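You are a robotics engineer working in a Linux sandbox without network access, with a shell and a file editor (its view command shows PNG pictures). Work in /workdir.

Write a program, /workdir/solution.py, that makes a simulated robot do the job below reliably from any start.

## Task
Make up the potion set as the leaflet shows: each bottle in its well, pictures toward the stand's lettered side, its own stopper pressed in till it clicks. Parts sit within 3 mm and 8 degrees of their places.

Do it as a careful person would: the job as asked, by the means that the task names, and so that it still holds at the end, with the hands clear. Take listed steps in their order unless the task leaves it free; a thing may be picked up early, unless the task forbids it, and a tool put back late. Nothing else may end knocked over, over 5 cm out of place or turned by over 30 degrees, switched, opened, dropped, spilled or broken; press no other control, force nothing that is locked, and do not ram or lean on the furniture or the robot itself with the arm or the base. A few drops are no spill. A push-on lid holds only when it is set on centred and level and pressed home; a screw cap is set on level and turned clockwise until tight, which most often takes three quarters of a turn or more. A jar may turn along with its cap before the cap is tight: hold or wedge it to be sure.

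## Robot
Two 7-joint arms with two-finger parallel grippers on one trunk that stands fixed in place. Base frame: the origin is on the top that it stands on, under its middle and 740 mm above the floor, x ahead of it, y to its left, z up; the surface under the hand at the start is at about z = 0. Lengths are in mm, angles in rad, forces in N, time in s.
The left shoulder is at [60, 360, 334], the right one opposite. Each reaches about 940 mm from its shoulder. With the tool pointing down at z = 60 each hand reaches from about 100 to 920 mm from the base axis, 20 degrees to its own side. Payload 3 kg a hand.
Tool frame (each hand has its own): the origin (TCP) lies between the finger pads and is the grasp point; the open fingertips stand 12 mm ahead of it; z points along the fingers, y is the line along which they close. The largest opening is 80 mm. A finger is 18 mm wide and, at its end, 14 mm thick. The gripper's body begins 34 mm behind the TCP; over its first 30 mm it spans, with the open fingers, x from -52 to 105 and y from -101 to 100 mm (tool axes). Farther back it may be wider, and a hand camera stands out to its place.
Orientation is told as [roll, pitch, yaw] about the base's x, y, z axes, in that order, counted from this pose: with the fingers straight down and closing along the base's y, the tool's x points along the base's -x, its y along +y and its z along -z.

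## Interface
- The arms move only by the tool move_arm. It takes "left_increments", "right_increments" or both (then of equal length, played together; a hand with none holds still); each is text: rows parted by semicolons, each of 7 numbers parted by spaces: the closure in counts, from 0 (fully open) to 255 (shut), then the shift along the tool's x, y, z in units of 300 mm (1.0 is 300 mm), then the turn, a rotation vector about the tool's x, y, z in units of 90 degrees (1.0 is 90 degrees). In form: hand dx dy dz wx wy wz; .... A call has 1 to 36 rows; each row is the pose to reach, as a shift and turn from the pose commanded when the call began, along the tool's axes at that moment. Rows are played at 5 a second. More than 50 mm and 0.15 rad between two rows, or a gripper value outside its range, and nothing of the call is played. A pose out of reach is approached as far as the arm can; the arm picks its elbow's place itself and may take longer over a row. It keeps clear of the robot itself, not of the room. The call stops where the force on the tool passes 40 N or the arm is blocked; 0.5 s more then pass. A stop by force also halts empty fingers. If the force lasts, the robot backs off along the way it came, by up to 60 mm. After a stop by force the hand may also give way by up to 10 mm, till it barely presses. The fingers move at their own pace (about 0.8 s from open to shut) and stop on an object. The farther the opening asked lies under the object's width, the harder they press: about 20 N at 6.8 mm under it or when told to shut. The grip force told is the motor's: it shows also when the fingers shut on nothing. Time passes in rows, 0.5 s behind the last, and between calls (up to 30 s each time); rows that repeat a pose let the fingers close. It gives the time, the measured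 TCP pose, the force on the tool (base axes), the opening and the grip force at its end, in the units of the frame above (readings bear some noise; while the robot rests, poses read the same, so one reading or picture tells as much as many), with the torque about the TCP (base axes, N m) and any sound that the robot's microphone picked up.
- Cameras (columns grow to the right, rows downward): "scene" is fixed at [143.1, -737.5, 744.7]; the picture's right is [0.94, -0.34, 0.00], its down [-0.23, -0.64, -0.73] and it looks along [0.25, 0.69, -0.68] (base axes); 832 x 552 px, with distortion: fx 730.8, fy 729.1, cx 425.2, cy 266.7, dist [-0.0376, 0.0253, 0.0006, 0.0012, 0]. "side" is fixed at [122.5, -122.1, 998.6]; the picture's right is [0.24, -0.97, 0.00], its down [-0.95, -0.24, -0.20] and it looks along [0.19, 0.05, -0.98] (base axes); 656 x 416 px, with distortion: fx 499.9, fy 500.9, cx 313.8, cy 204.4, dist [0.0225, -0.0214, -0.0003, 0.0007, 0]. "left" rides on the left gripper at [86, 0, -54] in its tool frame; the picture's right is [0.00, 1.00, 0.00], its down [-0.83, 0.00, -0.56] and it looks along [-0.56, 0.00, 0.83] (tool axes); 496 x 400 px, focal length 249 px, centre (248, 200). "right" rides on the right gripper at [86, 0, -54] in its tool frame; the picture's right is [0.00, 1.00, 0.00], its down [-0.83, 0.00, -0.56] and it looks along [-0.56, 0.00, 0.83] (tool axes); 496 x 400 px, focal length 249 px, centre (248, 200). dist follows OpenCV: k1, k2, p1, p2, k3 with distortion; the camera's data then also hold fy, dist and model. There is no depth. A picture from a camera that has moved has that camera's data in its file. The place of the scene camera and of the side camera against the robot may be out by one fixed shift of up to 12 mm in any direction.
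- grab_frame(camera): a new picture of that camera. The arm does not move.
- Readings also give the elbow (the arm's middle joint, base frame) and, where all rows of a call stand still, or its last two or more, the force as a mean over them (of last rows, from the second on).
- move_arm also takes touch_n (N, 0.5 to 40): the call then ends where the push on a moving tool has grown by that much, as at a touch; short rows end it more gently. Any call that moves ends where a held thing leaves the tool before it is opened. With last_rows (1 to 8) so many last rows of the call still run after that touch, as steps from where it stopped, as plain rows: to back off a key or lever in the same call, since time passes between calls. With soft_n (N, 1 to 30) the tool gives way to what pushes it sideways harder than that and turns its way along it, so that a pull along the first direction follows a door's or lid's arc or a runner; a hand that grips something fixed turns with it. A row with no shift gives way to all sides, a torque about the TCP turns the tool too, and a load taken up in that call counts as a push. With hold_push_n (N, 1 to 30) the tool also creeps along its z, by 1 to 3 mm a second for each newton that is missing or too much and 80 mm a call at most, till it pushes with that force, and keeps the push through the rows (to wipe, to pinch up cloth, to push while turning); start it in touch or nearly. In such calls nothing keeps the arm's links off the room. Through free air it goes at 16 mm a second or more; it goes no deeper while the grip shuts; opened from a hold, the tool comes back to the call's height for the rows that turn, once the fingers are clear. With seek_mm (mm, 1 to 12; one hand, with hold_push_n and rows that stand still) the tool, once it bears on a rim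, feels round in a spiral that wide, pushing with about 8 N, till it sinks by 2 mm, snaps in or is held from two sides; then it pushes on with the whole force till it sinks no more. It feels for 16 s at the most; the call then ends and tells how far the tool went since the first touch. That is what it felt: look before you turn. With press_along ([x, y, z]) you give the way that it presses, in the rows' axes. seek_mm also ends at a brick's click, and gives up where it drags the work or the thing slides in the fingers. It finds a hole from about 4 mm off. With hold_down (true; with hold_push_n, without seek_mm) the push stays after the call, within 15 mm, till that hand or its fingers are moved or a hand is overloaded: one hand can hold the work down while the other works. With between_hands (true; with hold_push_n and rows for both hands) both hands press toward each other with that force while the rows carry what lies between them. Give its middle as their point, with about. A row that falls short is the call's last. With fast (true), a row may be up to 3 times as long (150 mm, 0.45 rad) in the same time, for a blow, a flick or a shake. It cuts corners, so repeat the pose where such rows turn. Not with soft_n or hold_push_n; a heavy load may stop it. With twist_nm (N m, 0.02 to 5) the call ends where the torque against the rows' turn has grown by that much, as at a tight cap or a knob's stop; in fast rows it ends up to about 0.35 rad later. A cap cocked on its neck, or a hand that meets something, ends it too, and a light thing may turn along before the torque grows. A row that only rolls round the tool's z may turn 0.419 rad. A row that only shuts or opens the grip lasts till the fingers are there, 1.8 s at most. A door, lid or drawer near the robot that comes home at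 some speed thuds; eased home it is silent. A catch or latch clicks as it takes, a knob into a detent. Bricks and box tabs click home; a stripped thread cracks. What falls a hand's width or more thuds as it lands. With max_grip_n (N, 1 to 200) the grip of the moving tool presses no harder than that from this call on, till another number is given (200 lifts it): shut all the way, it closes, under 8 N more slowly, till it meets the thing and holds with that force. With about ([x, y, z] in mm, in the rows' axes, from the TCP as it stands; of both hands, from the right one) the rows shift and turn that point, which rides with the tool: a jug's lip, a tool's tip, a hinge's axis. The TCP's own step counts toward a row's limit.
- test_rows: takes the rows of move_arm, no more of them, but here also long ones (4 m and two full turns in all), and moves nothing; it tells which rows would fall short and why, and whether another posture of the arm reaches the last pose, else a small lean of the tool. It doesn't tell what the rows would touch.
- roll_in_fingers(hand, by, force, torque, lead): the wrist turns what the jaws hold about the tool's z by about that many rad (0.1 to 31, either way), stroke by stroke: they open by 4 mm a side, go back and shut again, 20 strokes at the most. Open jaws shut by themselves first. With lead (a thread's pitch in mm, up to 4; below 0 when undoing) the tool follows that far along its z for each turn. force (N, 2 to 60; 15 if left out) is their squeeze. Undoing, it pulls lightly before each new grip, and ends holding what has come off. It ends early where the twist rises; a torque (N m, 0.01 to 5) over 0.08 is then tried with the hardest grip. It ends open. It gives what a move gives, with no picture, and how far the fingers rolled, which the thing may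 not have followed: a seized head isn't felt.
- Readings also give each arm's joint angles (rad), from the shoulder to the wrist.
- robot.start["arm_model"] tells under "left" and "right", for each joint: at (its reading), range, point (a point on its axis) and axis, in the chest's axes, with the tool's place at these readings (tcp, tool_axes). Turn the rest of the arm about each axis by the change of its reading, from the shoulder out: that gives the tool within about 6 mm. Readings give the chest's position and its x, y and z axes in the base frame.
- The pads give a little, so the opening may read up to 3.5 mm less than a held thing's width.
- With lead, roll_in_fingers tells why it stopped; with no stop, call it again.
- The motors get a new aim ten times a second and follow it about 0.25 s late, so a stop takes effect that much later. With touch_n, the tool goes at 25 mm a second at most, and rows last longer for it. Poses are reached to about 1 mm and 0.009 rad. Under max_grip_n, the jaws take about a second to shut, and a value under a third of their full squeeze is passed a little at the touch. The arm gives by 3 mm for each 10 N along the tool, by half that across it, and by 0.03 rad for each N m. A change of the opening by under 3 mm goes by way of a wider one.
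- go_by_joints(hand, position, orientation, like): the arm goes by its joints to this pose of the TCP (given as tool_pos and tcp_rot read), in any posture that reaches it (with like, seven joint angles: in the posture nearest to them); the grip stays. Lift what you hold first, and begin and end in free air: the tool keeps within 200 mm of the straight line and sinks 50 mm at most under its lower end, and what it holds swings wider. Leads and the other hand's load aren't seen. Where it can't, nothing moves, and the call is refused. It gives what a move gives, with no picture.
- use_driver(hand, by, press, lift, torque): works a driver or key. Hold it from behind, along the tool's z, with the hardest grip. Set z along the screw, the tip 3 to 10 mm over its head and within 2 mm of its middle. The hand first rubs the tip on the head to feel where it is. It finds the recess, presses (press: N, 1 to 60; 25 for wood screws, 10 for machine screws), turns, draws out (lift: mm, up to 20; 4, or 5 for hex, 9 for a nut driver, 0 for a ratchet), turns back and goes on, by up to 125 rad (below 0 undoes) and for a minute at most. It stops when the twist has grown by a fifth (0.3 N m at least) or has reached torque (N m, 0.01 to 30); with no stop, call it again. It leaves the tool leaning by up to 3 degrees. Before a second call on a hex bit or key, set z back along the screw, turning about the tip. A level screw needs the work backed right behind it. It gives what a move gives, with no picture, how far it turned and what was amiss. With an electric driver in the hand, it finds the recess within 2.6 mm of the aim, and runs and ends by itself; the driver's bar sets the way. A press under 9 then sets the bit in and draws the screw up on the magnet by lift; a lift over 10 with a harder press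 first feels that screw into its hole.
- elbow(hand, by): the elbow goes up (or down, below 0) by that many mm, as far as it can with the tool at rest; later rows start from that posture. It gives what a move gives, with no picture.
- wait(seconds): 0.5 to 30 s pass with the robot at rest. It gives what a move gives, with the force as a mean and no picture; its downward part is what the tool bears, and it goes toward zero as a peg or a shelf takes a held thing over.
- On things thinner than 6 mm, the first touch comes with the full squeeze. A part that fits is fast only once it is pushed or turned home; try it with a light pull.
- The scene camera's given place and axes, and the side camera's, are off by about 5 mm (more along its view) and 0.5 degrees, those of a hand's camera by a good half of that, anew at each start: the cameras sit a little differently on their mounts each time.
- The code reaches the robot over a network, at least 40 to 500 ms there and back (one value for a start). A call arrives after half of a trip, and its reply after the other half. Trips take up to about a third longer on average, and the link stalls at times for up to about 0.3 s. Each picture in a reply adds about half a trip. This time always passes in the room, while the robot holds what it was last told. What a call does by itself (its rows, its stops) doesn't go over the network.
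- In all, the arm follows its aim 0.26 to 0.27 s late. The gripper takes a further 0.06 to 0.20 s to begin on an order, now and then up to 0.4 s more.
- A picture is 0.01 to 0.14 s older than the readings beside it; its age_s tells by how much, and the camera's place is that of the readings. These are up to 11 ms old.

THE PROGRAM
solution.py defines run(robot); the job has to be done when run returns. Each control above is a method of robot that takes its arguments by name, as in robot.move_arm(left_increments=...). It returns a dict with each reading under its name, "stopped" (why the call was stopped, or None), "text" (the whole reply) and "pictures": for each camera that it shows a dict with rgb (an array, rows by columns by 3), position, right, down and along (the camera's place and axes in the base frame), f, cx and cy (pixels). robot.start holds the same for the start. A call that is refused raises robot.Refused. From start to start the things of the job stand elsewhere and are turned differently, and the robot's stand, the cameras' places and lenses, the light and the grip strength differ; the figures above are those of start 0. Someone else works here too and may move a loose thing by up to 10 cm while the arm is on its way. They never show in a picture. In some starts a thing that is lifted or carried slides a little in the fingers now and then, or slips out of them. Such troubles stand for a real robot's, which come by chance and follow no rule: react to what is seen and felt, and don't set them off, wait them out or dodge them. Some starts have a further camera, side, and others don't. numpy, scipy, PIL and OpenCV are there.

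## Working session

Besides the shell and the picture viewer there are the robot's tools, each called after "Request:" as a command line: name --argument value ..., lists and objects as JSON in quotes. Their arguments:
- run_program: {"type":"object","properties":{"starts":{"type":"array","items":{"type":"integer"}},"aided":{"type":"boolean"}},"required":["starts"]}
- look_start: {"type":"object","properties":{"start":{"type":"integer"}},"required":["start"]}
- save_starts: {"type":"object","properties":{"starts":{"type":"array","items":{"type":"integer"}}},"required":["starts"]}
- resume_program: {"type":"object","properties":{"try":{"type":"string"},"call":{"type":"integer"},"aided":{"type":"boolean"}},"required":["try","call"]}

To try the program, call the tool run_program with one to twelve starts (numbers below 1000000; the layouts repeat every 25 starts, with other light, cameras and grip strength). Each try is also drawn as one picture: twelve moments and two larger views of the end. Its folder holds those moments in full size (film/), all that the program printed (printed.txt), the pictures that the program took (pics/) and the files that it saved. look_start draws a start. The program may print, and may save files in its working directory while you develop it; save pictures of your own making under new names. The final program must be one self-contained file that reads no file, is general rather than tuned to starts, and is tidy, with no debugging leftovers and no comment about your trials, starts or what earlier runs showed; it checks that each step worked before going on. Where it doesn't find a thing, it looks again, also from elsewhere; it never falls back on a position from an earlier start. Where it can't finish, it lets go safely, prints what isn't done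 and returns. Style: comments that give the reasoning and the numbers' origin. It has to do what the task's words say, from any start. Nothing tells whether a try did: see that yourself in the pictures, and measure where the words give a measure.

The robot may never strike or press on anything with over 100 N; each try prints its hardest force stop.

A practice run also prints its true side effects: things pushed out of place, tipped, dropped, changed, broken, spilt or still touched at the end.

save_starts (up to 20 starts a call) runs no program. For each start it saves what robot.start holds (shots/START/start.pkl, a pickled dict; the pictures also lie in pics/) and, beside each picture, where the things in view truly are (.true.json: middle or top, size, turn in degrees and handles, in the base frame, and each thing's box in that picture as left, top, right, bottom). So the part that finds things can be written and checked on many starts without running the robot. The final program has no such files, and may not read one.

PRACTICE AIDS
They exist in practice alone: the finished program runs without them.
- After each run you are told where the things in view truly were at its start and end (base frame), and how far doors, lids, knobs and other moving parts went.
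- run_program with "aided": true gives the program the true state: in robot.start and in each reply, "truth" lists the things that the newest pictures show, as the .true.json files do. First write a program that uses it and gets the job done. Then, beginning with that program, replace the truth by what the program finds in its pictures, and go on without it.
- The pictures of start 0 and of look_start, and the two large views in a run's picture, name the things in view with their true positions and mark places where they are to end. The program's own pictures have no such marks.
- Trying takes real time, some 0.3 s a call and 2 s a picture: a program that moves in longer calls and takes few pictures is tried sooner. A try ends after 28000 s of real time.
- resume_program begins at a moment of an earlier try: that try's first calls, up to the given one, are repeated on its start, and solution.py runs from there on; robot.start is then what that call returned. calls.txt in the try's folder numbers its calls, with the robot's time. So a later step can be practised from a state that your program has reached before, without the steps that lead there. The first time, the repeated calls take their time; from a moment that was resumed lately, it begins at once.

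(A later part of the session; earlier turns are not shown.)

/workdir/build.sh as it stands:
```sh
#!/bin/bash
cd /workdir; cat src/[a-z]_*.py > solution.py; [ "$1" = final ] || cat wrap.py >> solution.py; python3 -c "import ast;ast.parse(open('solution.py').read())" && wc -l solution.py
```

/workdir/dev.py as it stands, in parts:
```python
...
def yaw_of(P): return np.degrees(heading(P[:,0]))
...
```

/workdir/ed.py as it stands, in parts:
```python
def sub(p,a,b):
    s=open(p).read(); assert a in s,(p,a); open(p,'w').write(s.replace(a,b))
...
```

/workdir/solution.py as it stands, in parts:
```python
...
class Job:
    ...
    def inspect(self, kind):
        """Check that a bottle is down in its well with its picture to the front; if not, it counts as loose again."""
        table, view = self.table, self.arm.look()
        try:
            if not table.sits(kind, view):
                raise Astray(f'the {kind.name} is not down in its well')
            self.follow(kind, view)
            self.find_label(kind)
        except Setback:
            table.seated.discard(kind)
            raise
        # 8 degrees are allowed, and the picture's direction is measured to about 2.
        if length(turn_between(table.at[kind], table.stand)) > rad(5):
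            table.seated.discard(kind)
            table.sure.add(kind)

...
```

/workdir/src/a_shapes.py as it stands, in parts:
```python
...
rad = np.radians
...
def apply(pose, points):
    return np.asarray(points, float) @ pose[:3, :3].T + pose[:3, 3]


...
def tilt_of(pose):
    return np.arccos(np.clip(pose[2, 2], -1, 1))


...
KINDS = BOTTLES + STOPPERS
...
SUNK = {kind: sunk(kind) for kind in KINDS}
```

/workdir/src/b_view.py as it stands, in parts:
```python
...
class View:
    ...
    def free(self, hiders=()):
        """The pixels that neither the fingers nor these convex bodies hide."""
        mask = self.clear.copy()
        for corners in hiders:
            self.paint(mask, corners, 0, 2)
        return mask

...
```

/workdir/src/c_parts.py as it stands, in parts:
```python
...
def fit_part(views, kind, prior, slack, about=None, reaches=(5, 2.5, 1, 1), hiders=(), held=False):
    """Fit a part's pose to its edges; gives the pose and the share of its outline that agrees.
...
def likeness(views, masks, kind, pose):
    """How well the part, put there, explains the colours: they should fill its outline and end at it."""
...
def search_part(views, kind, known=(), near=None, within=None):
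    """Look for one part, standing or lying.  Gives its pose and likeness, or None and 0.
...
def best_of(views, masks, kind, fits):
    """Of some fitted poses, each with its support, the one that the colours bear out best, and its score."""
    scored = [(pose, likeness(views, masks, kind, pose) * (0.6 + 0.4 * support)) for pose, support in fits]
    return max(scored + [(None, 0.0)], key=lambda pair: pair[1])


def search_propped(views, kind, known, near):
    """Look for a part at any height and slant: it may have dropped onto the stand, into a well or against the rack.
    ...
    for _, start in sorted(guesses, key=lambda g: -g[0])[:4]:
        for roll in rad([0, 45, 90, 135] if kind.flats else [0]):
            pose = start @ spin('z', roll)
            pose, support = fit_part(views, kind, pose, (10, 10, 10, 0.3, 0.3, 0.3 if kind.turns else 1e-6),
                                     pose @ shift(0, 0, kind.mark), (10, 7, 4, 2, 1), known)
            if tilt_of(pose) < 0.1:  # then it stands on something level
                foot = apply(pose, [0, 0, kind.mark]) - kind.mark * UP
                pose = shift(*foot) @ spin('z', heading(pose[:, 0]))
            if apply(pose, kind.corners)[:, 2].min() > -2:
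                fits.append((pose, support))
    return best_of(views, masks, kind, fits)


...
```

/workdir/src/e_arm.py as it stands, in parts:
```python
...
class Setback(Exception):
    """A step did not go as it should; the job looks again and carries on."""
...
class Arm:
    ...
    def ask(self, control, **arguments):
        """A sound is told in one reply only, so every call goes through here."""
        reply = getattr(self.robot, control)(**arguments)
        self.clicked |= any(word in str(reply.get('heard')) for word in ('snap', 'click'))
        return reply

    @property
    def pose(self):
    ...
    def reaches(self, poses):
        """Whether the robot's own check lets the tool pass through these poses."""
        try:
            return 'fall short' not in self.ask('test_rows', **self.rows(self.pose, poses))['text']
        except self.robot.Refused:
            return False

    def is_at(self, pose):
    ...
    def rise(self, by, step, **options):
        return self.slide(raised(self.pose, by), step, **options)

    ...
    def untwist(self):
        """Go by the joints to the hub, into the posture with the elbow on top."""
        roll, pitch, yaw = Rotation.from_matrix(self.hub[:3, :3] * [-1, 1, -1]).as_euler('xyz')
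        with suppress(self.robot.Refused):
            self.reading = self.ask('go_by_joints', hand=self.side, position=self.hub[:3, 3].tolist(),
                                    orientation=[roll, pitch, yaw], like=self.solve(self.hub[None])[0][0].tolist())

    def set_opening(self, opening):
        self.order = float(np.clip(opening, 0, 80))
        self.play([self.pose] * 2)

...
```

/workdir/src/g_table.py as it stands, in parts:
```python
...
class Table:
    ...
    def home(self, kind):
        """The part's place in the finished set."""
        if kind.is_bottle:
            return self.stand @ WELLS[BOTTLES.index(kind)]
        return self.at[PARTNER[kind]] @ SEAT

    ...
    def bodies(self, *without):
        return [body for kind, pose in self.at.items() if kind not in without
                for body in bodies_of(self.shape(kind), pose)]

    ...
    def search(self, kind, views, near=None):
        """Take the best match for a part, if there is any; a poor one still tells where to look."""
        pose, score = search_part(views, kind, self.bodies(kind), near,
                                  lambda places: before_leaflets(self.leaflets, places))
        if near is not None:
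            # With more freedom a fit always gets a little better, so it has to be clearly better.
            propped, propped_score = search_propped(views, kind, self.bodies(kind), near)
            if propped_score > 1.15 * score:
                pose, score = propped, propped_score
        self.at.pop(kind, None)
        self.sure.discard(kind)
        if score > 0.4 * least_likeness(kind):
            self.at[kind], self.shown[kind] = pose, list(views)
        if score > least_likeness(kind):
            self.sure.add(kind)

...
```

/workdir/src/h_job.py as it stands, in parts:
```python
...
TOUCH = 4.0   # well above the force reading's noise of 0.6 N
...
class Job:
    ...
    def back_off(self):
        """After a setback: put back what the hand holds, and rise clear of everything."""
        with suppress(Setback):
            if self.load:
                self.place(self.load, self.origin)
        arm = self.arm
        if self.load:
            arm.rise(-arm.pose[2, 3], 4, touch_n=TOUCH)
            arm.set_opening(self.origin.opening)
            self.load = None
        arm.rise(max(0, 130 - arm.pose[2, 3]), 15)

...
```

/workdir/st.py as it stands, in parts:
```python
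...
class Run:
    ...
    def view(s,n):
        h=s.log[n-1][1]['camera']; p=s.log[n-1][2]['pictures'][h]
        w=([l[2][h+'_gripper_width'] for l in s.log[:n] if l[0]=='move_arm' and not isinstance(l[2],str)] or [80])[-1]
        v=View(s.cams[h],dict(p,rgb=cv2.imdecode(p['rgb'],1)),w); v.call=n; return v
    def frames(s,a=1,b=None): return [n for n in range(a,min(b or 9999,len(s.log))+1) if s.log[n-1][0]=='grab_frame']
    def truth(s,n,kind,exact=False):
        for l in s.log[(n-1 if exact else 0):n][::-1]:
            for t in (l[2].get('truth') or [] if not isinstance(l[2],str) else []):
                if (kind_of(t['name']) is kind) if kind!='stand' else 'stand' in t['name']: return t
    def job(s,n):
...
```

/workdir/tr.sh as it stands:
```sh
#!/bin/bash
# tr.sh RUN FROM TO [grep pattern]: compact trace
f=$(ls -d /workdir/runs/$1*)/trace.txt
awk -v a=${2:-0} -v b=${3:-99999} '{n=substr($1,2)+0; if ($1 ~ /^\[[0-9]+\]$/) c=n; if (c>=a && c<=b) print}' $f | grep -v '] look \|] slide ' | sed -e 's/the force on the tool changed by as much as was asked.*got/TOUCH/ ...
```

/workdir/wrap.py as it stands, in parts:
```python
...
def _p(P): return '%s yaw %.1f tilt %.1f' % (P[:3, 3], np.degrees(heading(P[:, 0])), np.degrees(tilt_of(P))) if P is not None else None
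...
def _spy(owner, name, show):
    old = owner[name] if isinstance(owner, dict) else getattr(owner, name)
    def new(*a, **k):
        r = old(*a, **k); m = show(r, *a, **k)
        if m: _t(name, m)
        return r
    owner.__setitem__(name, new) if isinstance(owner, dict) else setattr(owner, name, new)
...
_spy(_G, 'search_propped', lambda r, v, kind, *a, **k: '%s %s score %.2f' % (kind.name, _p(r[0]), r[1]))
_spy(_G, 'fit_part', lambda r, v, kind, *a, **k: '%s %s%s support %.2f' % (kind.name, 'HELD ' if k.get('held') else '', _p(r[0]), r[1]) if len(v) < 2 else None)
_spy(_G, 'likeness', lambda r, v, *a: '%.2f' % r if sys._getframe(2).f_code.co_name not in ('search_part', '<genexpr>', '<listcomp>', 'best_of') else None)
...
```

```bash
cd /workdir && cat ed.py && sed -n 44,60p src/f_plan.py && python3 - <<'E'
exec(open('ed.py').read())
sub(C, '''            if apply(pose, kind.corners)[:, 2].min() > -2:
                fits.append((pose, support))
    return best_of(views, masks, kind, fits)
''', '''            # Nothing sinks into the table, and a bottle does not come to rest on its neck.
            if apply(pose, kind.corners)[:, 2].min() > -2 and not (kind.is_bottle and tilt_of(pose) > rad(130)):
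                fits.append((pose, support))
    return best_of(views, masks, kind, fits)


def search_well(views, kind, known, well):
    """Look for a bottle in its own well, which hides its foot.  Gives its pose and likeness."""
    fit = fit_part(views, SUNK[kind], well, (1, 1, 1e-3, 1e-6, 1e-6, 0.03 if kind.flats else 1e-6), hiders=known)
    return best_of(views, [view.free(known) for view in views], SUNK[kind], [fit])
''')
sub(G, '''            if propped_score > 1.15 * score:
                pose, score = propped, propped_score
''', '''            if propped_score > 1.15 * score:
                pose, score = propped, propped_score
        if kind.is_bottle:
            sunk_pose, sunk_score = search_well(views, kind, self.bodies(kind), self.home(kind))
            if sunk_score > 0.9 * score:
                pose, score = sunk_pose, sunk_score
''')
E
cat > t24.py <<'E'
exec(open('st.py').read())
def P(p): return 'None' if p is None else '%s yaw %.0f tilt %.0f'%(p[:3,3],yaw_of(p),np.degrees(tilt_of(p)))
for name,a,b,ki in (('015_start3',171,182,0),('015_start3',73,84,0),('015_start1',497,516,1),('015_start2',134,146,1)):
    r=Run(name); job=r.job(a); k=KINDS[ki]; tb=job.table; vs=[r.view(n) for n in r.frames(a,b)][:4]; t=r.truth(b,k); print(name,k.name,t['centre'],t['yaw'],t['tilt'])
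    for m in range(2,len(vs)+1):
        p,s=search_part(vs[:m],k,tb.bodies(k),np.array(t['centre'])); q,u=search_propped(vs[:m],k,tb.bodies(k),np.array(t['centre'])); w,x=search_well(vs[:m],k,tb.bodies(k),tb.home(k))
        print('  ',m,P(p),'%.2f'%s,'|',P(q),'%.2f'%u,'|',P(w),'%.2f'%x)
E
cat replay.py; python3 t24.py
```

```text
def sub(p,a,b):
    s=open(p).read(); assert a in s,(p,a); open(p,'w').write(s.replace(a,b))
def between(p,a,b,new):
    s=open(p).read(); i=s.index(a); j=s.index(b,i) if b else len(s); open(p,'w').write(s[:i]+new+s[j:])
A,B,C,D,E,F,G,H,W=['/workdir/src/'+n+'.py' for n in 'a_shapes b_view c_parts d_room e_arm f_plan g_table h_job'.split()]+['/workdir/wrap.py']
    """A cost for each tool pose that grows near obstacles and the joints' ends; infinite where it can't be."""
    _, first, back = np.unique(np.round(poses[:, :3].reshape(len(poses), -1) * 50), axis=0,
                               return_index=True, return_inverse=True)
    poses, cost = poses[first], np.full(len(first), np.inf)
    index = np.flatnonzero((poses[:, 2, 2] < -0.25) & (np.abs(poses[:, 2, 1]) < 0.2))  # fingers down and level
    if len(index):
        joints, spare = arm.solve(poses[index])
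        index, joints, spare = index[spare > 0.06], joints[spare > 0.06], spare[spare > 0.06]
    if len(index):
        gaps = np.minimum(hand_clearance(poses[index], opening, obstacles), link_clearance(arm, joints, obstacles))
        cost[index] = np.where(gaps > least, 3 * ramp(gaps, least + 12, least) ** 2 + 3 * ramp(spare, 0.4, 0.06) ** 2
                               + 0.5 * ramp(gaps, 40, 0), np.inf)
    return cost[back.ravel()]


def link_clearance(arm, joints, obstacles):
    links = arm.links(joints)
"""Re-run the job offline on a recorded try: python3 replay.py RUN [stop_at_call]; leaves `job`, `LOG`."""
import sys
exec(open('/workdir/dev.py').read())
def unpack(rep):
    rep=dict(rep); rep['pictures']={c:dict(p,rgb=cv2.imdecode(p['rgb'],1)) for c,p in rep['pictures'].items()}; return rep
def load(run):
    d=glob.glob(f'/workdir/runs/{run}*')[0]; return pickle.load(open(d+'/log.pkl','rb'))
class Stop(BaseException): pass
class Fake:
    class Refused(Exception): pass
    def __init__(s,run,stop=None): s.start,s.log=load(run); s.n=0; s.stop=stop or len(s.log)
    def __getattr__(s,name):
        def call(**kw):
            if s.n>=s.stop: raise Stop
            n,k,rep=s.log[s.n]
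            if n!=name: print('diverged at',s.n,n,name); raise Stop
            s.n+=1
            if isinstance(rep,str): raise s.Refused(rep)
            return unpack(rep)
        return call
def replay(name,stop=None):
    global job
    old=Job.__init__
    def init(s,r):
        global job; job=s; old(s,r)
    Job.__init__=init
    f=Fake(name,stop)
    try: run(f)
    except Stop: pass
    Job.__init__=old
    return f
def view_at(f,n,cams=None):
    "picture of call number n (as in the trace)"
    name,kw,rep=f.log[n-1]; h=kw['camera']; rep=unpack(rep)
    cam=cams[h] if cams else [a for a in job.arms if a.side==h][0].camera
    w=[l[2][h+'_gripper_width'] for l in f.log[:n] if l[0]=='move_arm' and not isinstance(l[2],str)][-1]
    return View(cam,rep['pictures'][h],w)
def truth_at(f,n,name):
    for l in f.log[:n][::-1]:
        for t in (l[2].get('truth') or [] if not isinstance(l[2],str) else []):
            if name in t['name']: return t
015_start3 six-sided bottle [335.0, -164.0, 39.0] -3.0 0
   2 [ 341.23 -163.99    0.  ] yaw 47 tilt 0 0.43 | [ 363.02 -165.48   51.52] yaw 77 tilt 106 0.52 | [ 334.78 -163.92    4.  ] yaw -3 tilt 0 0.72
   3 [ 334.42 -164.      0.  ] yaw -4 tilt 0 0.43 | [ 305.97 -163.93   47.14] yaw 90 tilt 91 0.37 | [ 334.63 -163.87    4.  ] yaw -4 tilt 0 0.72
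   4 [ 334.09 -163.94    0.  ] yaw 51 tilt 0 0.41 | [315.08 -98.34  56.34] yaw -142 tilt 55 0.06 | [ 334.3  -163.88    4.  ] yaw -3 tilt 0 0.72
015_start3 six-sided bottle [335.0, -164.0, 39.0] -3.0 0
   2 [ 333.13 -167.24    0.  ] yaw 26 tilt 0 0.40 | [ 328.61 -183.41   65.86] yaw -122 tilt 61 0.18 | [ 334.73 -163.9     4.  ] yaw -4 tilt 0 0.65
   3 [ 334.5  -163.84    0.  ] yaw 55 tilt 0 0.38 | [ 321.09 -161.91   38.3 ] yaw -84 tilt 35 0.13 | [ 334.79 -163.64    4.  ] yaw -4 tilt 0 0.69
   4 [ 334.36 -163.73    0.  ] yaw 56 tilt 0 0.38 | None 0.00 | [ 334.42 -163.84    4.  ] yaw -4 tilt 0 0.70
015_start1 round bottle [241.0, -304.0, 39.0] -29.0 0
   2 [ 241.39 -303.89    0.  ] yaw -0 tilt 0 0.42 | [ 241.69 -303.96    3.83] yaw -0 tilt 0 0.50 | [ 241.58 -303.97    4.  ] yaw -27 tilt 0 0.69
   3 [ 241.29 -303.52    0.  ] yaw 0 tilt 0 0.42 | [ 241.87 -303.88    3.86] yaw -0 tilt 0 0.49 | [ 241.57 -303.95    4.  ] yaw -27 tilt 0 0.69
   4 [ 240.88 -303.52    0.  ] yaw 0 tilt 0 0.41 | [ 240.89 -303.94    3.97] yaw 0 tilt 0 0.54 | [ 241.08 -304.07    4.  ] yaw -27 tilt 0 0.73
015_start2 round bottle [140.0, 117.0, 35.0] 53.0 0
   2 [140.22 117.16  -0.  ] yaw 0 tilt 0 0.67 | None 0.00 | [ 422.06 -166.31    4.  ] yaw -107 tilt 0 0.00
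```

```bash
cd /workdir && python3 - <<'E'
exec(open('ed.py').read())
sub(E, '''        reply = getattr(self.robot, control)(**arguments)
''', '''        try:
            reply = getattr(self.robot, control)(**arguments)
        except self.robot.Refused as refusal:
            raise Setback(f'the robot refused {control}: {refusal}') from refusal
''')
sub(E, '''        except self.robot.Refused:
            return False
''', '''        except Setback:
            return False
''')
sub(E, "with suppress(self.robot.Refused):", "with suppress(Setback):")
sub(H, '''        if self.load:
            arm.rise(-arm.pose[2, 3], 4, touch_n=TOUCH)
            arm.set_opening(self.origin.opening)
            self.load = None
        arm.rise(max(0, 130 - arm.pose[2, 3]), 15)
''', '''        with suppress(Setback):
            if self.load:
                arm.rise(-arm.pose[2, 3], 4, touch_n=TOUCH)
                arm.set_opening(self.origin.opening)
                self.load = None
            arm.rise(max(0, 130 - arm.pose[2, 3]), 15)
''')
sub(W, "_spy(_G, 'fit_part'", "_spy(_G, 'search_well', lambda r, v, kind, *a, **k: '%s %s score %.2f' % (kind.name, _p(r[0]), r[1]) if r[1] > 0.1 else None)\n_spy(_G, 'fit_part'")
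E
./build.sh
```

```text
1918 solution.py
```

Request:
run_program --starts '[3,1,2]' --aided true

```text
start 3: the program ran to its end; ended at 468 s after 294 calls; force stops 0; side effects: none; picture: runs/016_start3/film.png
truly, at the start (base frame, mm): potion stand middle [418.0, -168.0, 10.0], turned -3.0 degrees; round potion bottle middle [451.0, 60.0, 35.0], turned -121.0 degrees; square potion bottle middle [322.0, -68.0, 35.0], turned 17.0 degrees; six-sided potion bottle middle [289.0, 29.0, 35.0], turned 14.0 degrees; oval potion bottle middle [485.0, 131.0, 35.0], turned 172.0 degrees; toadstool stopper middle [262.0, -85.0, 20.0], turned -117.0 degrees; pumpkin stopper middle [470.0, -41.0, 21.0], turned 96.0 degrees; crystal stopper middle [322.0, -305.0, 25.0], turned -126.0 degrees; eyeball stopper middle [404.0, -77.0, 20.0], turned -172.0 degrees; leaflet middle [662.0, -115.0, 133.0], turned -87.0 degrees; ghost shade middle [396.0, 253.0, 48.0], turned -100.0 degrees; leaflet middle [645.0, 383.0, 133.0], turned -90.0 degrees
truly, at the end (base frame, mm): potion stand middle [418.0, -169.0, 10.0], turned -3.0 degrees; round potion bottle middle [390.0, -167.0, 39.0], turned -4.0 degrees; square potion bottle middle [503.0, -173.0, 39.0], turned -3.0 degrees; six-sided potion bottle middle [335.0, -165.0, 39.0], turned -3.0 degrees; oval potion bottle middle [446.0, -170.0, 39.0], turned -1.0 degrees; toadstool stopper middle [390.0, -167.0, 85.0], turned -152.0 degrees; pumpkin stopper middle [503.0, -173.0, 86.0], turned 92.0 degrees; crystal stopper middle [335.0, -165.0, 90.0], turned -125.0 degrees; eyeball stopper middle [446.0, -170.0, 85.0], turned -160.0 degrees; night light base middle [361.0, 383.0, 15.0],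 turned -90.0 degrees; ghost shade middle [396.0, 253.0, 48.0], turned -100.0 degrees; leaflet middle [645.0, 383.0, 133.0], turned -90.0 degrees; witch hat middle [281.0, 268.0, 23.0], turned -90.0 degrees
The potion set is made up.
calls 294 real 487 s

start 1: the program ran to its end; ended at 639 s after 379 calls; force stops 1, the hardest at 40 N; side effects: none; picture: runs/016_start1/film.png
truly, at the start (base frame, mm): potion stand middle [267.0, -316.0, 10.0], turned -28.0 degrees; round potion bottle middle [110.0, -9.0, 35.0], turned 94.0 degrees; square potion bottle middle [313.0, -40.0, 35.0], turned 151.0 degrees; six-sided potion bottle middle [126.0, 67.0, 35.0], turned -153.0 degrees; oval potion bottle middle [287.0, 23.0, 35.0], turned 33.0 degrees; toadstool stopper middle [279.0, 136.0, 20.0], turned 109.0 degrees; pumpkin stopper middle [380.0, 69.0, 21.0], turned -92.0 degrees; crystal stopper middle [196.0, 103.0, 25.0], turned -170.0 degrees; eyeball stopper middle [366.0, -28.0, 20.0], turned -177.0 degrees; leaflet middle [592.0, -86.0, 133.0], turned -82.0 degrees; ghost shade middle [346.0, 303.0, 48.0], turned -100.0 degrees
truly, at the end (base frame, mm): potion stand middle [268.0, -315.0, 10.0], turned -27.0 degrees; round potion bottle middle [243.0, -302.0, 39.0], turned -26.0 degrees; square potion bottle middle [342.0, -353.0, 39.0], turned -28.0 degrees; six-sided potion bottle middle [193.0, -276.0, 39.0], turned -26.0 degrees; oval potion bottle middle [292.0, -328.0, 39.0], turned -24.0 degrees; toadstool stopper middle [243.0, -302.0, 85.0], turned 127.0 degrees; pumpkin stopper middle [342.0, -353.0, 86.0], turned -88.0 degrees; crystal stopper middle [193.0, -276.0, 90.0], turned -124.0 degrees; eyeball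 stopper middle [292.0, -328.0, 85.0], turned 176.0 degrees; ghost shade middle [346.0, 303.0, 48.0], turned -100.0 degrees; leaflet middle [595.0, 433.0, 133.0], turned -90.0 degrees; night light base middle [311.0, 433.0, 15.0], turned -90.0 degrees; witch hat middle [231.0, 318.0, 23.0], turned -90.0 degrees
The potion set is made up.
calls 379 real 748 s

start 2: the program ran to its end; ended at 782 s after 383 calls; force stops 0; side effects: none; picture: runs/016_start2/film.png
truly, at the start (base frame, mm): potion stand middle [414.0, -194.0, 10.0], turned -107.0 degrees; round potion bottle middle [140.0, 117.0, 35.0], turned 53.0 degrees; square potion bottle middle [473.0, 104.0, 35.0], turned 165.0 degrees; six-sided potion bottle middle [391.0, 46.0, 35.0], turned -166.0 degrees; oval potion bottle middle [315.0, 103.0, 35.0], turned 84.0 degrees; toadstool stopper middle [247.0, 111.0, 20.0], turned 148.0 degrees; pumpkin stopper middle [298.0, -65.0, 21.0], turned 125.0 degrees; crystal stopper middle [262.0, -317.0, 10.0], turned 71.0 degrees; eyeball stopper middle [330.0, -353.0, 20.0], turned 132.0 degrees; leaflet middle [661.0, -87.0, 133.0], turned -91.0 degrees; ghost shade middle [396.0, 253.0, 48.0], turned -100.0 degrees; leaflet middle [645.0, 383.0, 133.0], turned -90.0 degrees; witch hat middle [281.0, 268.0, 23.0], turned -90.0 degrees; night light base middle [361.0, 383.0, 15.0], turned -90.0 degrees
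truly, at the end (base frame, mm): potion stand middle [414.0, -193.0, 10.0], turned -108.0 degrees; round potion bottle middle [423.0, -167.0, 39.0], turned -108.0 degrees; square potion bottle middle [389.0, -274.0, 39.0], turned -107.0 degrees; six-sided potion bottle middle [440.0, -113.0, 39.0], turned -107.0 degrees; oval potion bottle middle [405.0, -219.0, 39.0], turned -109.0 degrees; toadstool stopper middle [423.0, -167.0, 85.0], turned 145.0 degrees; pumpkin stopper middle [389.0, -274.0, 86.0], turned 123.0 degrees; crystal stopper middle [440.0, -113.0, 90.0], turned -135.0 degrees; eyeball stopper middle [405.0, -220.0, 85.0], turned 141.0 degrees; night light base middle [361.0, 383.0, 15.0], turned -90.0 degrees; ghost shade middle [396.0, 253.0, 48.0], turned -100.0 degrees; leaflet middle [645.0, 383.0, 133.0], turned -90.0 degrees; witch hat middle [281.0, 268.0, 23.0], turned -90.0 degrees
The potion set is made up.
calls 383 real 680 s
```

```bash
cd /workdir && grep -n "stopped\|force on the tool pass\|SETBACK" runs/016_start1/trace.txt | grep -v "changed by as much" | cut -c1-400; echo; W=150 ./tr.sh 016_start1 0 9999 'bring|approach|inspect |joints' ; echo; W=150 ./tr.sh 016_start2 0 9999 'bring|approach|inspect |SETB|joints|search_pro'
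```

```text
295:[218]   move left 7 {} t 393.3 [295.8, -326.6, 279.9] [-0.019, -0.176, 2.668] F [-0.2, -1.4, 0.3] w 34.8 0.1 elb 484 j3 0.855 ['stops so far: 1, the hardest at 40 N', 'stopped in row 7 (right hand): the force on the tool passed its limit at 40 N (the readings are from after the stop); the commanded pose is now the measured one']

[48] joints [ 0.67 -0.34 0.02 2.69 0.01 0.79 -0.01] [0.663, -0.34, 0.033, 2.693, 0.017, 0.789, -0.021] t 52.9 None
[75] == bring six-sided bottle (state saved)
[88] approach six-sided bottle left cost 8.2 final True width 20 height 68 lean -20 goal [ 192.74 -277.14 4. ] yaw -27.8 tilt 0.0
[111] >> inspect six-sided bottle
[116] inspect six-sided bottle [ 192.26 -277.34 4. ] yaw -26.3 tilt 0.0 off 1.5
[116] == bring round bottle (state saved)
[119] approach round bottle left cost 5.5 final False width 32 height 41 lean -30 goal [ 320. -160. 0.] yaw 30.0 tilt 0.0
[137] == bring round bottle (state saved)
[156] approach round bottle left cost 0.6 final True width 32 height 41 lean 0 goal [ 242.06 -303.17 4. ] yaw -27.8 tilt 0.0
[177] >> inspect round bottle
[179] move left 7 {} t 331.1 [242.4, -302.6, 257.9] [-0.002, 0.002, -3.104] F [0.3, -0.5, 0.0] w 41.6 0.0 ['left hand out of reach, approached as far 
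[180] joints [ 0.63 -0.34 0.06 2.69 0.03 0.79 -0.03] [0.604, -0.344, 0.093, 2.697, 0.051, 0.787, -0.04] t 334.1 None
[187] inspect round bottle [ 242.47 -302.67 4. ] yaw -27.8 tilt 0.0 off 0.0
[187] == bring oval bottle (state saved)
[193] approach oval bottle left cost 1.8 final True width 25 height 41 lean -10 goal [ 291.75 -329.21 4. ] yaw -27.8 tilt 0.0
[216] >> inspect oval bottle
[219] joints [ 0.63 -0.34 0.06 2.69 0.03 0.79 -0.03] [0.616, -0.342, 0.08, 2.697, 0.042, 0.785, -0.04] t 397.0 None
[226] inspect oval bottle [ 292.1 -328.81 4. ] yaw -23.4 tilt 0.0 off 4.5
[226] == bring square bottle (state saved)
[232] approach square bottle left cost 1.5 final True width 30 height 41 lean 0 goal [ 341. -354.89 4. ] yaw -27.9 tilt 0.0
[255] >> inspect square bottle
[258] joints [ 0.63 -0.34 0.06 2.69 0.03 0.79 -0.03] [0.634, -0.344, 0.063, 2.697, 0.033, 0.785, -0.031] t 453.9 None
[265] inspect square bottle [ 341.63 -354.54 4. ] yaw -25.9 tilt 0.0 off 1.7
[265] == bring crystal stopper (state saved)
[271] approach crystal stopper left cost 4.6 final True width 20 height 14 lean -20 goal [ 192.51 -276.89 65. ] yaw 33.9 tilt 0.0
[292] == bring toadstool stopper (state saved)
[295] approach toadstool stopper left cost 2.0 final True width 26 height 30 lean -20 goal [ 242.66 -302.13 65. ] yaw 17.4 tilt 0.0
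[316] == bring eyeball stopper (state saved)
[331] approach eyeball stopper left cost 1.0 final True width 23 height 28.4 lean 0 goal [ 292.64 -328.57 65. ] yaw -8.1 tilt 0.0
[352] == bring pumpkin stopper (state saved)
[355] approach pumpkin stopper left cost 1.2 final True width 25 height 26 lean 0 goal [ 341.63 -354.54 65. ] yaw 4.1 tilt 0.0

[67] == bring six-sided bottle (state saved)
[70] approach six-sided bottle left cost 0.9 final True width 32 height 41 lean 0 goal [ 438.22 -113.58 4. ] yaw -107.4 tilt 0.0
[91] >> inspect six-sided bottle
[96] inspect six-sided bottle [ 437.79 -113.27 4. ] yaw -107.7 tilt 0.0 off 0.1
[96] == bring round bottle (state saved)
[102] approach round bottle right cost 1.2 final True width 32 height 41 lean 0 goal [ 420.91 -167.2 4. ] yaw -107.5 tilt 0.0
[125] >> inspect round bottle
[130] inspect round bottle [ 421.74 -166.9 4. ] yaw -108.4 tilt 0.0 off 1.0
[130] == bring oval bottle (state saved)
[137] approach oval bottle right cost 1.9 final True width 25 height 41 lean 10 goal [ 405.59 -219.97 4. ] yaw -107.4 tilt 0.0
[160] >> inspect oval bottle
[165] joints [ 0.7 -0.34 -0.01 2.69 -0. 0.79 -0. ] [0.712, -0.342, -0.017, 2.695, -0.009, 0.784, 0.003] t 319.6 None
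[169] inspect oval bottle [ 405.42 -219.45 4. ] yaw -110.1 tilt 0.0 off 2.6
[169] == bring square bottle (state saved)
[180] approach square bottle right cost 1.5 final True width 30 height 41 lean -10 goal [ 388.43 -273.65 4. ] yaw -107.5 tilt 0.0
[201] >> inspect square bottle
[209] inspect square bottle [ 388.18 -273.6 4. ] yaw -107.0 tilt 0.0 off 0.3
[209] == bring crystal stopper (state saved)
[217] search_propped crystal stopper [ 269.73 -293.28 11.21] yaw -6.7 tilt 92.6 score 0.69
[223] search_propped crystal stopper [ 269.61 -293.38 11.19] yaw 152.5 tilt 94.2 score 0.72
[229] search_propped crystal stopper [ 269.65 -293.39 11.4 ] yaw -10.9 tilt 94.1 score 0.74
[232] approach crystal stopper left cost 28.7 final False width 20 height 14 lean -70 goal [396.78 25.46 12.79] yaw 27.4 tilt 94.0
[250] == bring crystal stopper (state saved)
[258] search_propped crystal stopper [398.3 23.82 11.31] yaw -51.8 tilt 93.3 score 0.68
[262] search_propped crystal stopper [398.1 23.93 11.18] yaw 111.7 tilt 94.0 score 0.70
[266] search_propped crystal stopper [398.11 23.84 11.27] yaw 111.9 tilt 94.3 score 0.71
[269] approach crystal stopper left cost 8.2 final True width 20 height 14 lean -50 goal [ 438.91 -111.97 65. ] yaw -137.4 tilt 0.0
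[308] == bring toadstool stopper (state saved)
[311] approach toadstool stopper left cost 1.9 final True width 26 height 30 lean -20 goal [ 421.66 -166.34 65. ] yaw -3.3 tilt 0.0
[332] == bring eyeball stopper (state saved)
[335] approach eyeball stopper left cost 3.8 final True width 23 height 28.4 lean -20 goal [ 405.73 -218.65 65. ] yaw 10.1 tilt 0.0
[356] == bring pumpkin stopper (state saved)
[359] approach pumpkin stopper left cost 1.3 final True width 25 height 26 lean 0 goal [ 388.18 -273.6 65. ] yaw -2.0 tilt 0.0
```

View /workdir/runs/016_start1/film.png

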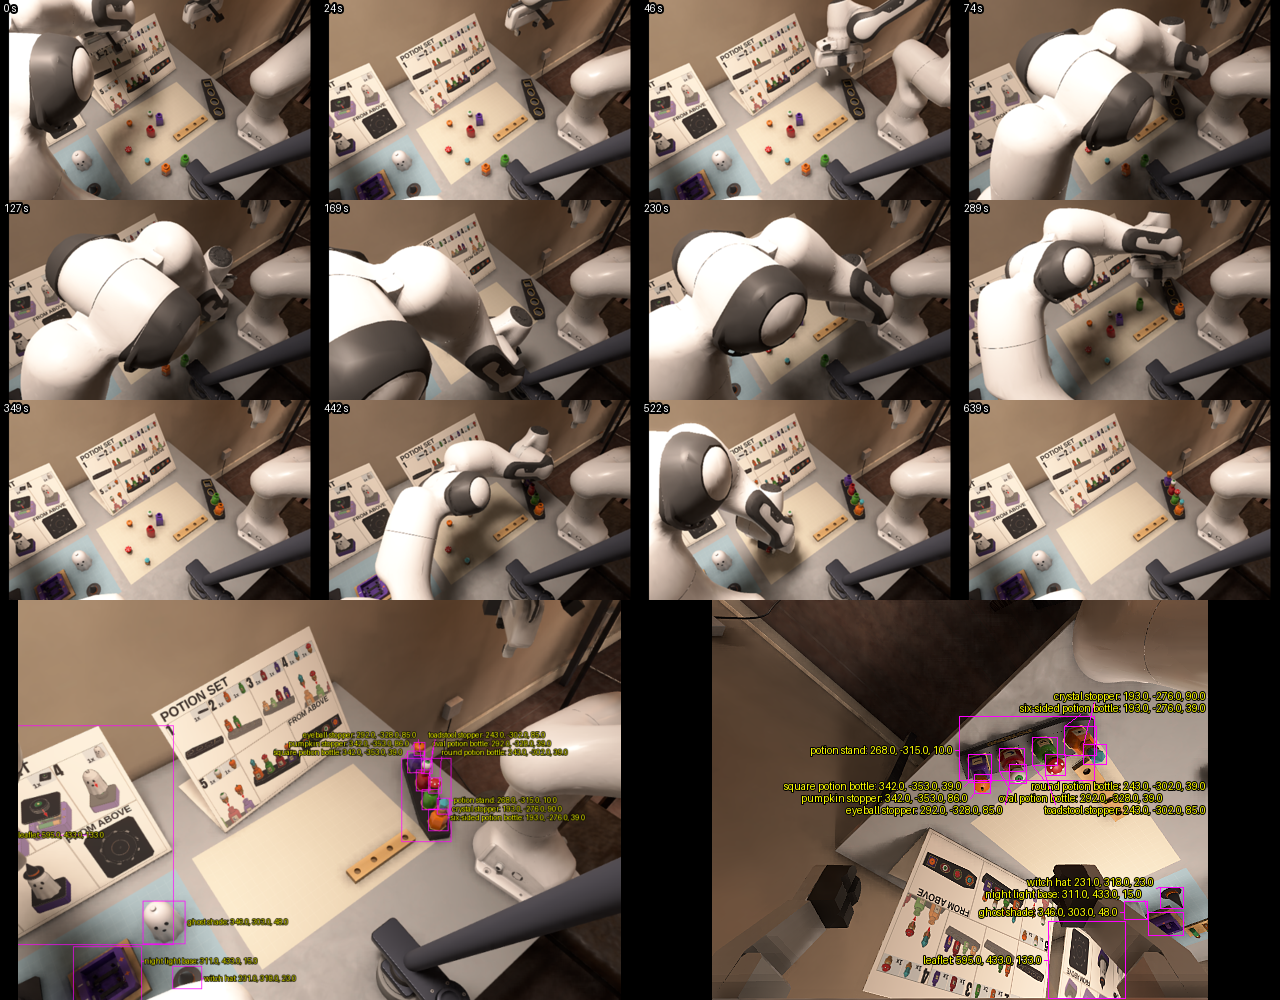

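```bash
cd /workdir && W=330 ./tr.sh 016_start1 176 181; W=330 ./tr.sh 016_start1 214 222; python3 - <<'E'
exec(open('st.py').read())
r=Run('016_start1')
for n in (215,218,219):
    l=r.log[n-1]; print(n,l[0]); 
    if l[0]!='grab_frame': print({k:v for k,v in l[2].items() if 'right' in k or 'elbow' in k or 'joint' in k})
print(r.log[217][2]['text'][:1500]); print(r.log[217][1])
E
```

```text
[176] move left 2 {} t 316.1 [242.0, -302.4, 49.6] [-0.002, 0.002, -3.104] F [0.6, 0.2, -0.6] w 41.6 0.1 
[177] move left 6 {} t 317.9 [242.3, -301.4, 104.2] [-0.002, 0.002, -3.104] F [0.7, 0.3, -0.1] w 41.6 0.0 
[177] >> inspect round bottle
[178] fit_part round bottle [ 242.35 -302.98 4.4 ] yaw -27.8 tilt 0.4 support 0.75
[178] fit_part round bottle [ 242.58 -302.64 4. ] yaw -27.8 tilt 0.0 support 0.75
[178] >> find_label round bottle 
[178] label_evidence round bottle best 0 ev 0.00 seen 0.00 
[179] move left 7 {} t 331.1 [242.4, -302.6, 257.9] [-0.002, 0.002, -3.104] F [0.3, -0.5, 0.0] w 41.6 0.0 ['left hand out of reach, approached as far as the arm can: row 6 (row 6: the arm would meet the other arm; short by 16.0 mm and 0.0 rad)']
[180] joints [ 0.63 -0.34 0.06 2.69 0.03 0.79 -0.03] [0.604, -0.344, 0.093, 2.697, 0.051, 0.787, -0.04] t 334.1 None
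[214] move left 16 T t 382.5 [293.5, -329.5, 48.4] [-0.005, -0.178, 2.66] F [-0.5, 0.0, 0.7] w 24.7 19.9 ["stopped in row 16 (left hand): TOUCH"]
[215] move left 2 {} t 383.7 [293.5, -329.5, 48.3] [-0.005, -0.178, 2.66] F [-0.1, 0.2, -0.1] w 34.8 0.1 
[216] move left 6 {} t 385.5 [293.8, -329.2, 104.2] [-0.005, -0.176, 2.662] F [0.0, 0.3, -0.4] w 34.8 0.1 
[216] >> inspect oval bottle
[217] fit_part oval bottle [ 291.76 -328.55 3.58] yaw -27.9 tilt 0.3 support 0.75
[217] fit_part oval bottle [ 292.57 -328.79 4. ] yaw -22.8 tilt 0.0 support 0.87
[217] >> find_label oval bottle 
[217] label_evidence oval bottle best 180 ev 0.00 seen 0.00 (array([0., 0.]), array([0., 0.]))
[218] move left 7 {} t 393.3 [295.8, -326.6, 279.9] [-0.019, -0.176, 2.668] F [-0.2, -1.4, 0.3] w 34.8 0.1 ['stops so far: 1, the hardest at 40 N', 'stopped in row 7 (right hand): the force on the tool passed its limit at 40 N (the readings are from after the stop); the commanded pose is now the measured one']
[219] joints [ 0.63 -0.34 0.06 2.69 0.03 0.79 -0.03] [0.616, -0.342, 0.08, 2.697, 0.042, 0.785, -0.04] t 397.0 None
[222] move left 12 {} t 400.4 [379.0, 409.7, 370.4] [-0.002, 0.004, -1.194] F [0.2, -0.7, -0.2] w 34.8 0.1 ['stops so far: 1, the hardest at 40 N']
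215 move_arm
{'left_joint angles': [1.143, 1.021, 0.112, 1.201, 0.021, 1.059, -2.426], 'left_elbow': [176.9, 71.8, 430.1], 'right_tool_pos': [291.6, -459.7, 370.7], 'right_tcp_rot': [0.007, 0.002, 0.8], 'right_wrist_force': [-0.1, -0.2, -0.2], 'right_mean force': [-0.13, 0.01, 0.08], 'right_moment': [-0.02, -0.04, -0.02], 'right_gripper_width': 80.0, 'right_grip_force': 0.1, 'right_joint angles': [-0.112, -1.052, -0.227, 2.777, -0.197, 1.415, -0.993], 'right_elbow': [-176.9, -354.6, 560.4], "left joints allow a turn about the tool's z of": [1.396, -4.712]}
218 move_arm
{'left_joint angles': [0.744, 0.913, 0.855, 1.049, -0.51, 1.538, -2.164], 'left_elbow': [226.6, 122.3, 483.6], 'right_tool_pos': [290.9, -460.9, 373.8], 'right_tcp_rot': [0.019, 0.0, 0.806], 'right_wrist_force': [-0.3, 0.0, -0.8], 'right_moment': [-0.03, 0.02, -0.02], 'right_gripper_width': 80.0, 'right_grip_force': 0.1, 'right_joint angles': [-0.108, -1.045, -0.234, 2.763, -0.194, 1.431, -1.004], 'right_elbow': [-173.2, -352.8, 566.2], "left joints allow a turn about the tool's z of": [1.571, -4.014], 'stopped in row 7 (right hand)': 'the force on the tool passed its limit at 40 N (the readings are from after the stop); the commanded pose is now the measured one'}
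219 go_by_joints
{'left_joint angles': [0.616, -0.342, 0.08, 2.697, 0.042, 0.785, -0.04], 'left_elbow': [33.7, 369.1, 655.9], 'right_tool_pos': [291.0, -460.9, 373.9], 'right_tcp_rot': [0.016, 0.0, 0.805], 'right_wrist_force': [0.3, -0.3, -1.0], 'right_moment': [-0.01, 0.0, 0.04], 'right_gripper_width': 80.0, 'right_grip_force': 0.1, 'right_joint angles': [-0.11, -1.047, -0.234, 2.765, -0.195, 1.429, -1.002], 'right_elbow': [-174.7, -353.4, 563.1]}
t: 393.3
left_tool_pos: [295.8, -326.6, 279.9]
left_tcp_rot: [-0.019, -0.176, 2.668]
left_wrist_force: [-0.2, -1.4, 0.3]
left_moment: [0.0, 0.02, 0.0]
left_gripper_width: 34.8
left_grip_force: 0.1
left_joint angles: [0.744, 0.913, 0.855, 1.049, -0.51, 1.538, -2.164]
left_elbow: [226.6, 122.3, 483.6]
right_tool_pos: [290.9, -460.9, 373.8]
right_tcp_rot: [0.019, 0.0, 0.806]
right_wrist_force: [-0.3, 0.0, -0.8]
right_moment: [-0.03, 0.02, -0.02]
right_gripper_width: 80.0
right_grip_force: 0.1
right_joint angles: [-0.108, -1.045, -0.234, 2.763, -0.194, 1.431, -1.004]
right_elbow: [-173.2, -352.8, 566.2]
left joints allow a turn about the tool's z of: [1.571, -4.014]
chest position: [-0.1, -0.1, 334.0]
chest axes: [[1.0, 0.0, 0.0], [0.0, 1.0, 0.0], [0.0, 0.0, 1.0]]
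stops so far: 1, the hardest at 40 N
stopped in row 7 (right hand): the force on the tool passed its limit at 40 N (the readings are from after the stop); the commanded pose is now the measured one
{'left_increments': '143 -0.016325 -0.000459 -0.091797 0.000000 0.000000 0.000000; 143 -0.032651 -0.000918 -0.183593 0.000000 0.000000 0.000000; 143 -0.048976 -0.001377 -0.275390 0.000000 0.000000 0.000000; 143 -0.065301 -0.001836 -0.367186 0.000000 0.000000 0.000000; 143 -0.081627 -0.002295 -0.458983 0.000000 0.000000 0.000000; 143 -0.097952 -0.002754 -0.550780 0.000000 0.000000 0.000000; 143 -0.114277 -0.003213 -0.642576 0.000000 0.000000 0.000000'}
```

```bash
cd /workdir && python3 - <<'E'
import cv2,glob,numpy as np
ims=[]
for i in range(25):
    f=glob.glob(f'shots/{i}/pics/*scene*.png'); im=cv2.resize(cv2.imread(f[0]),(384,255)); cv2.putText(im,str(i),(4,18),0,.7,(0,255,255),2); ims.append(im)
cv2.imwrite('v/a.png',np.vstack([np.hstack(ims[i:i+5]) for i in range(0,25,5)]))
E
```

```text
(no output)
```

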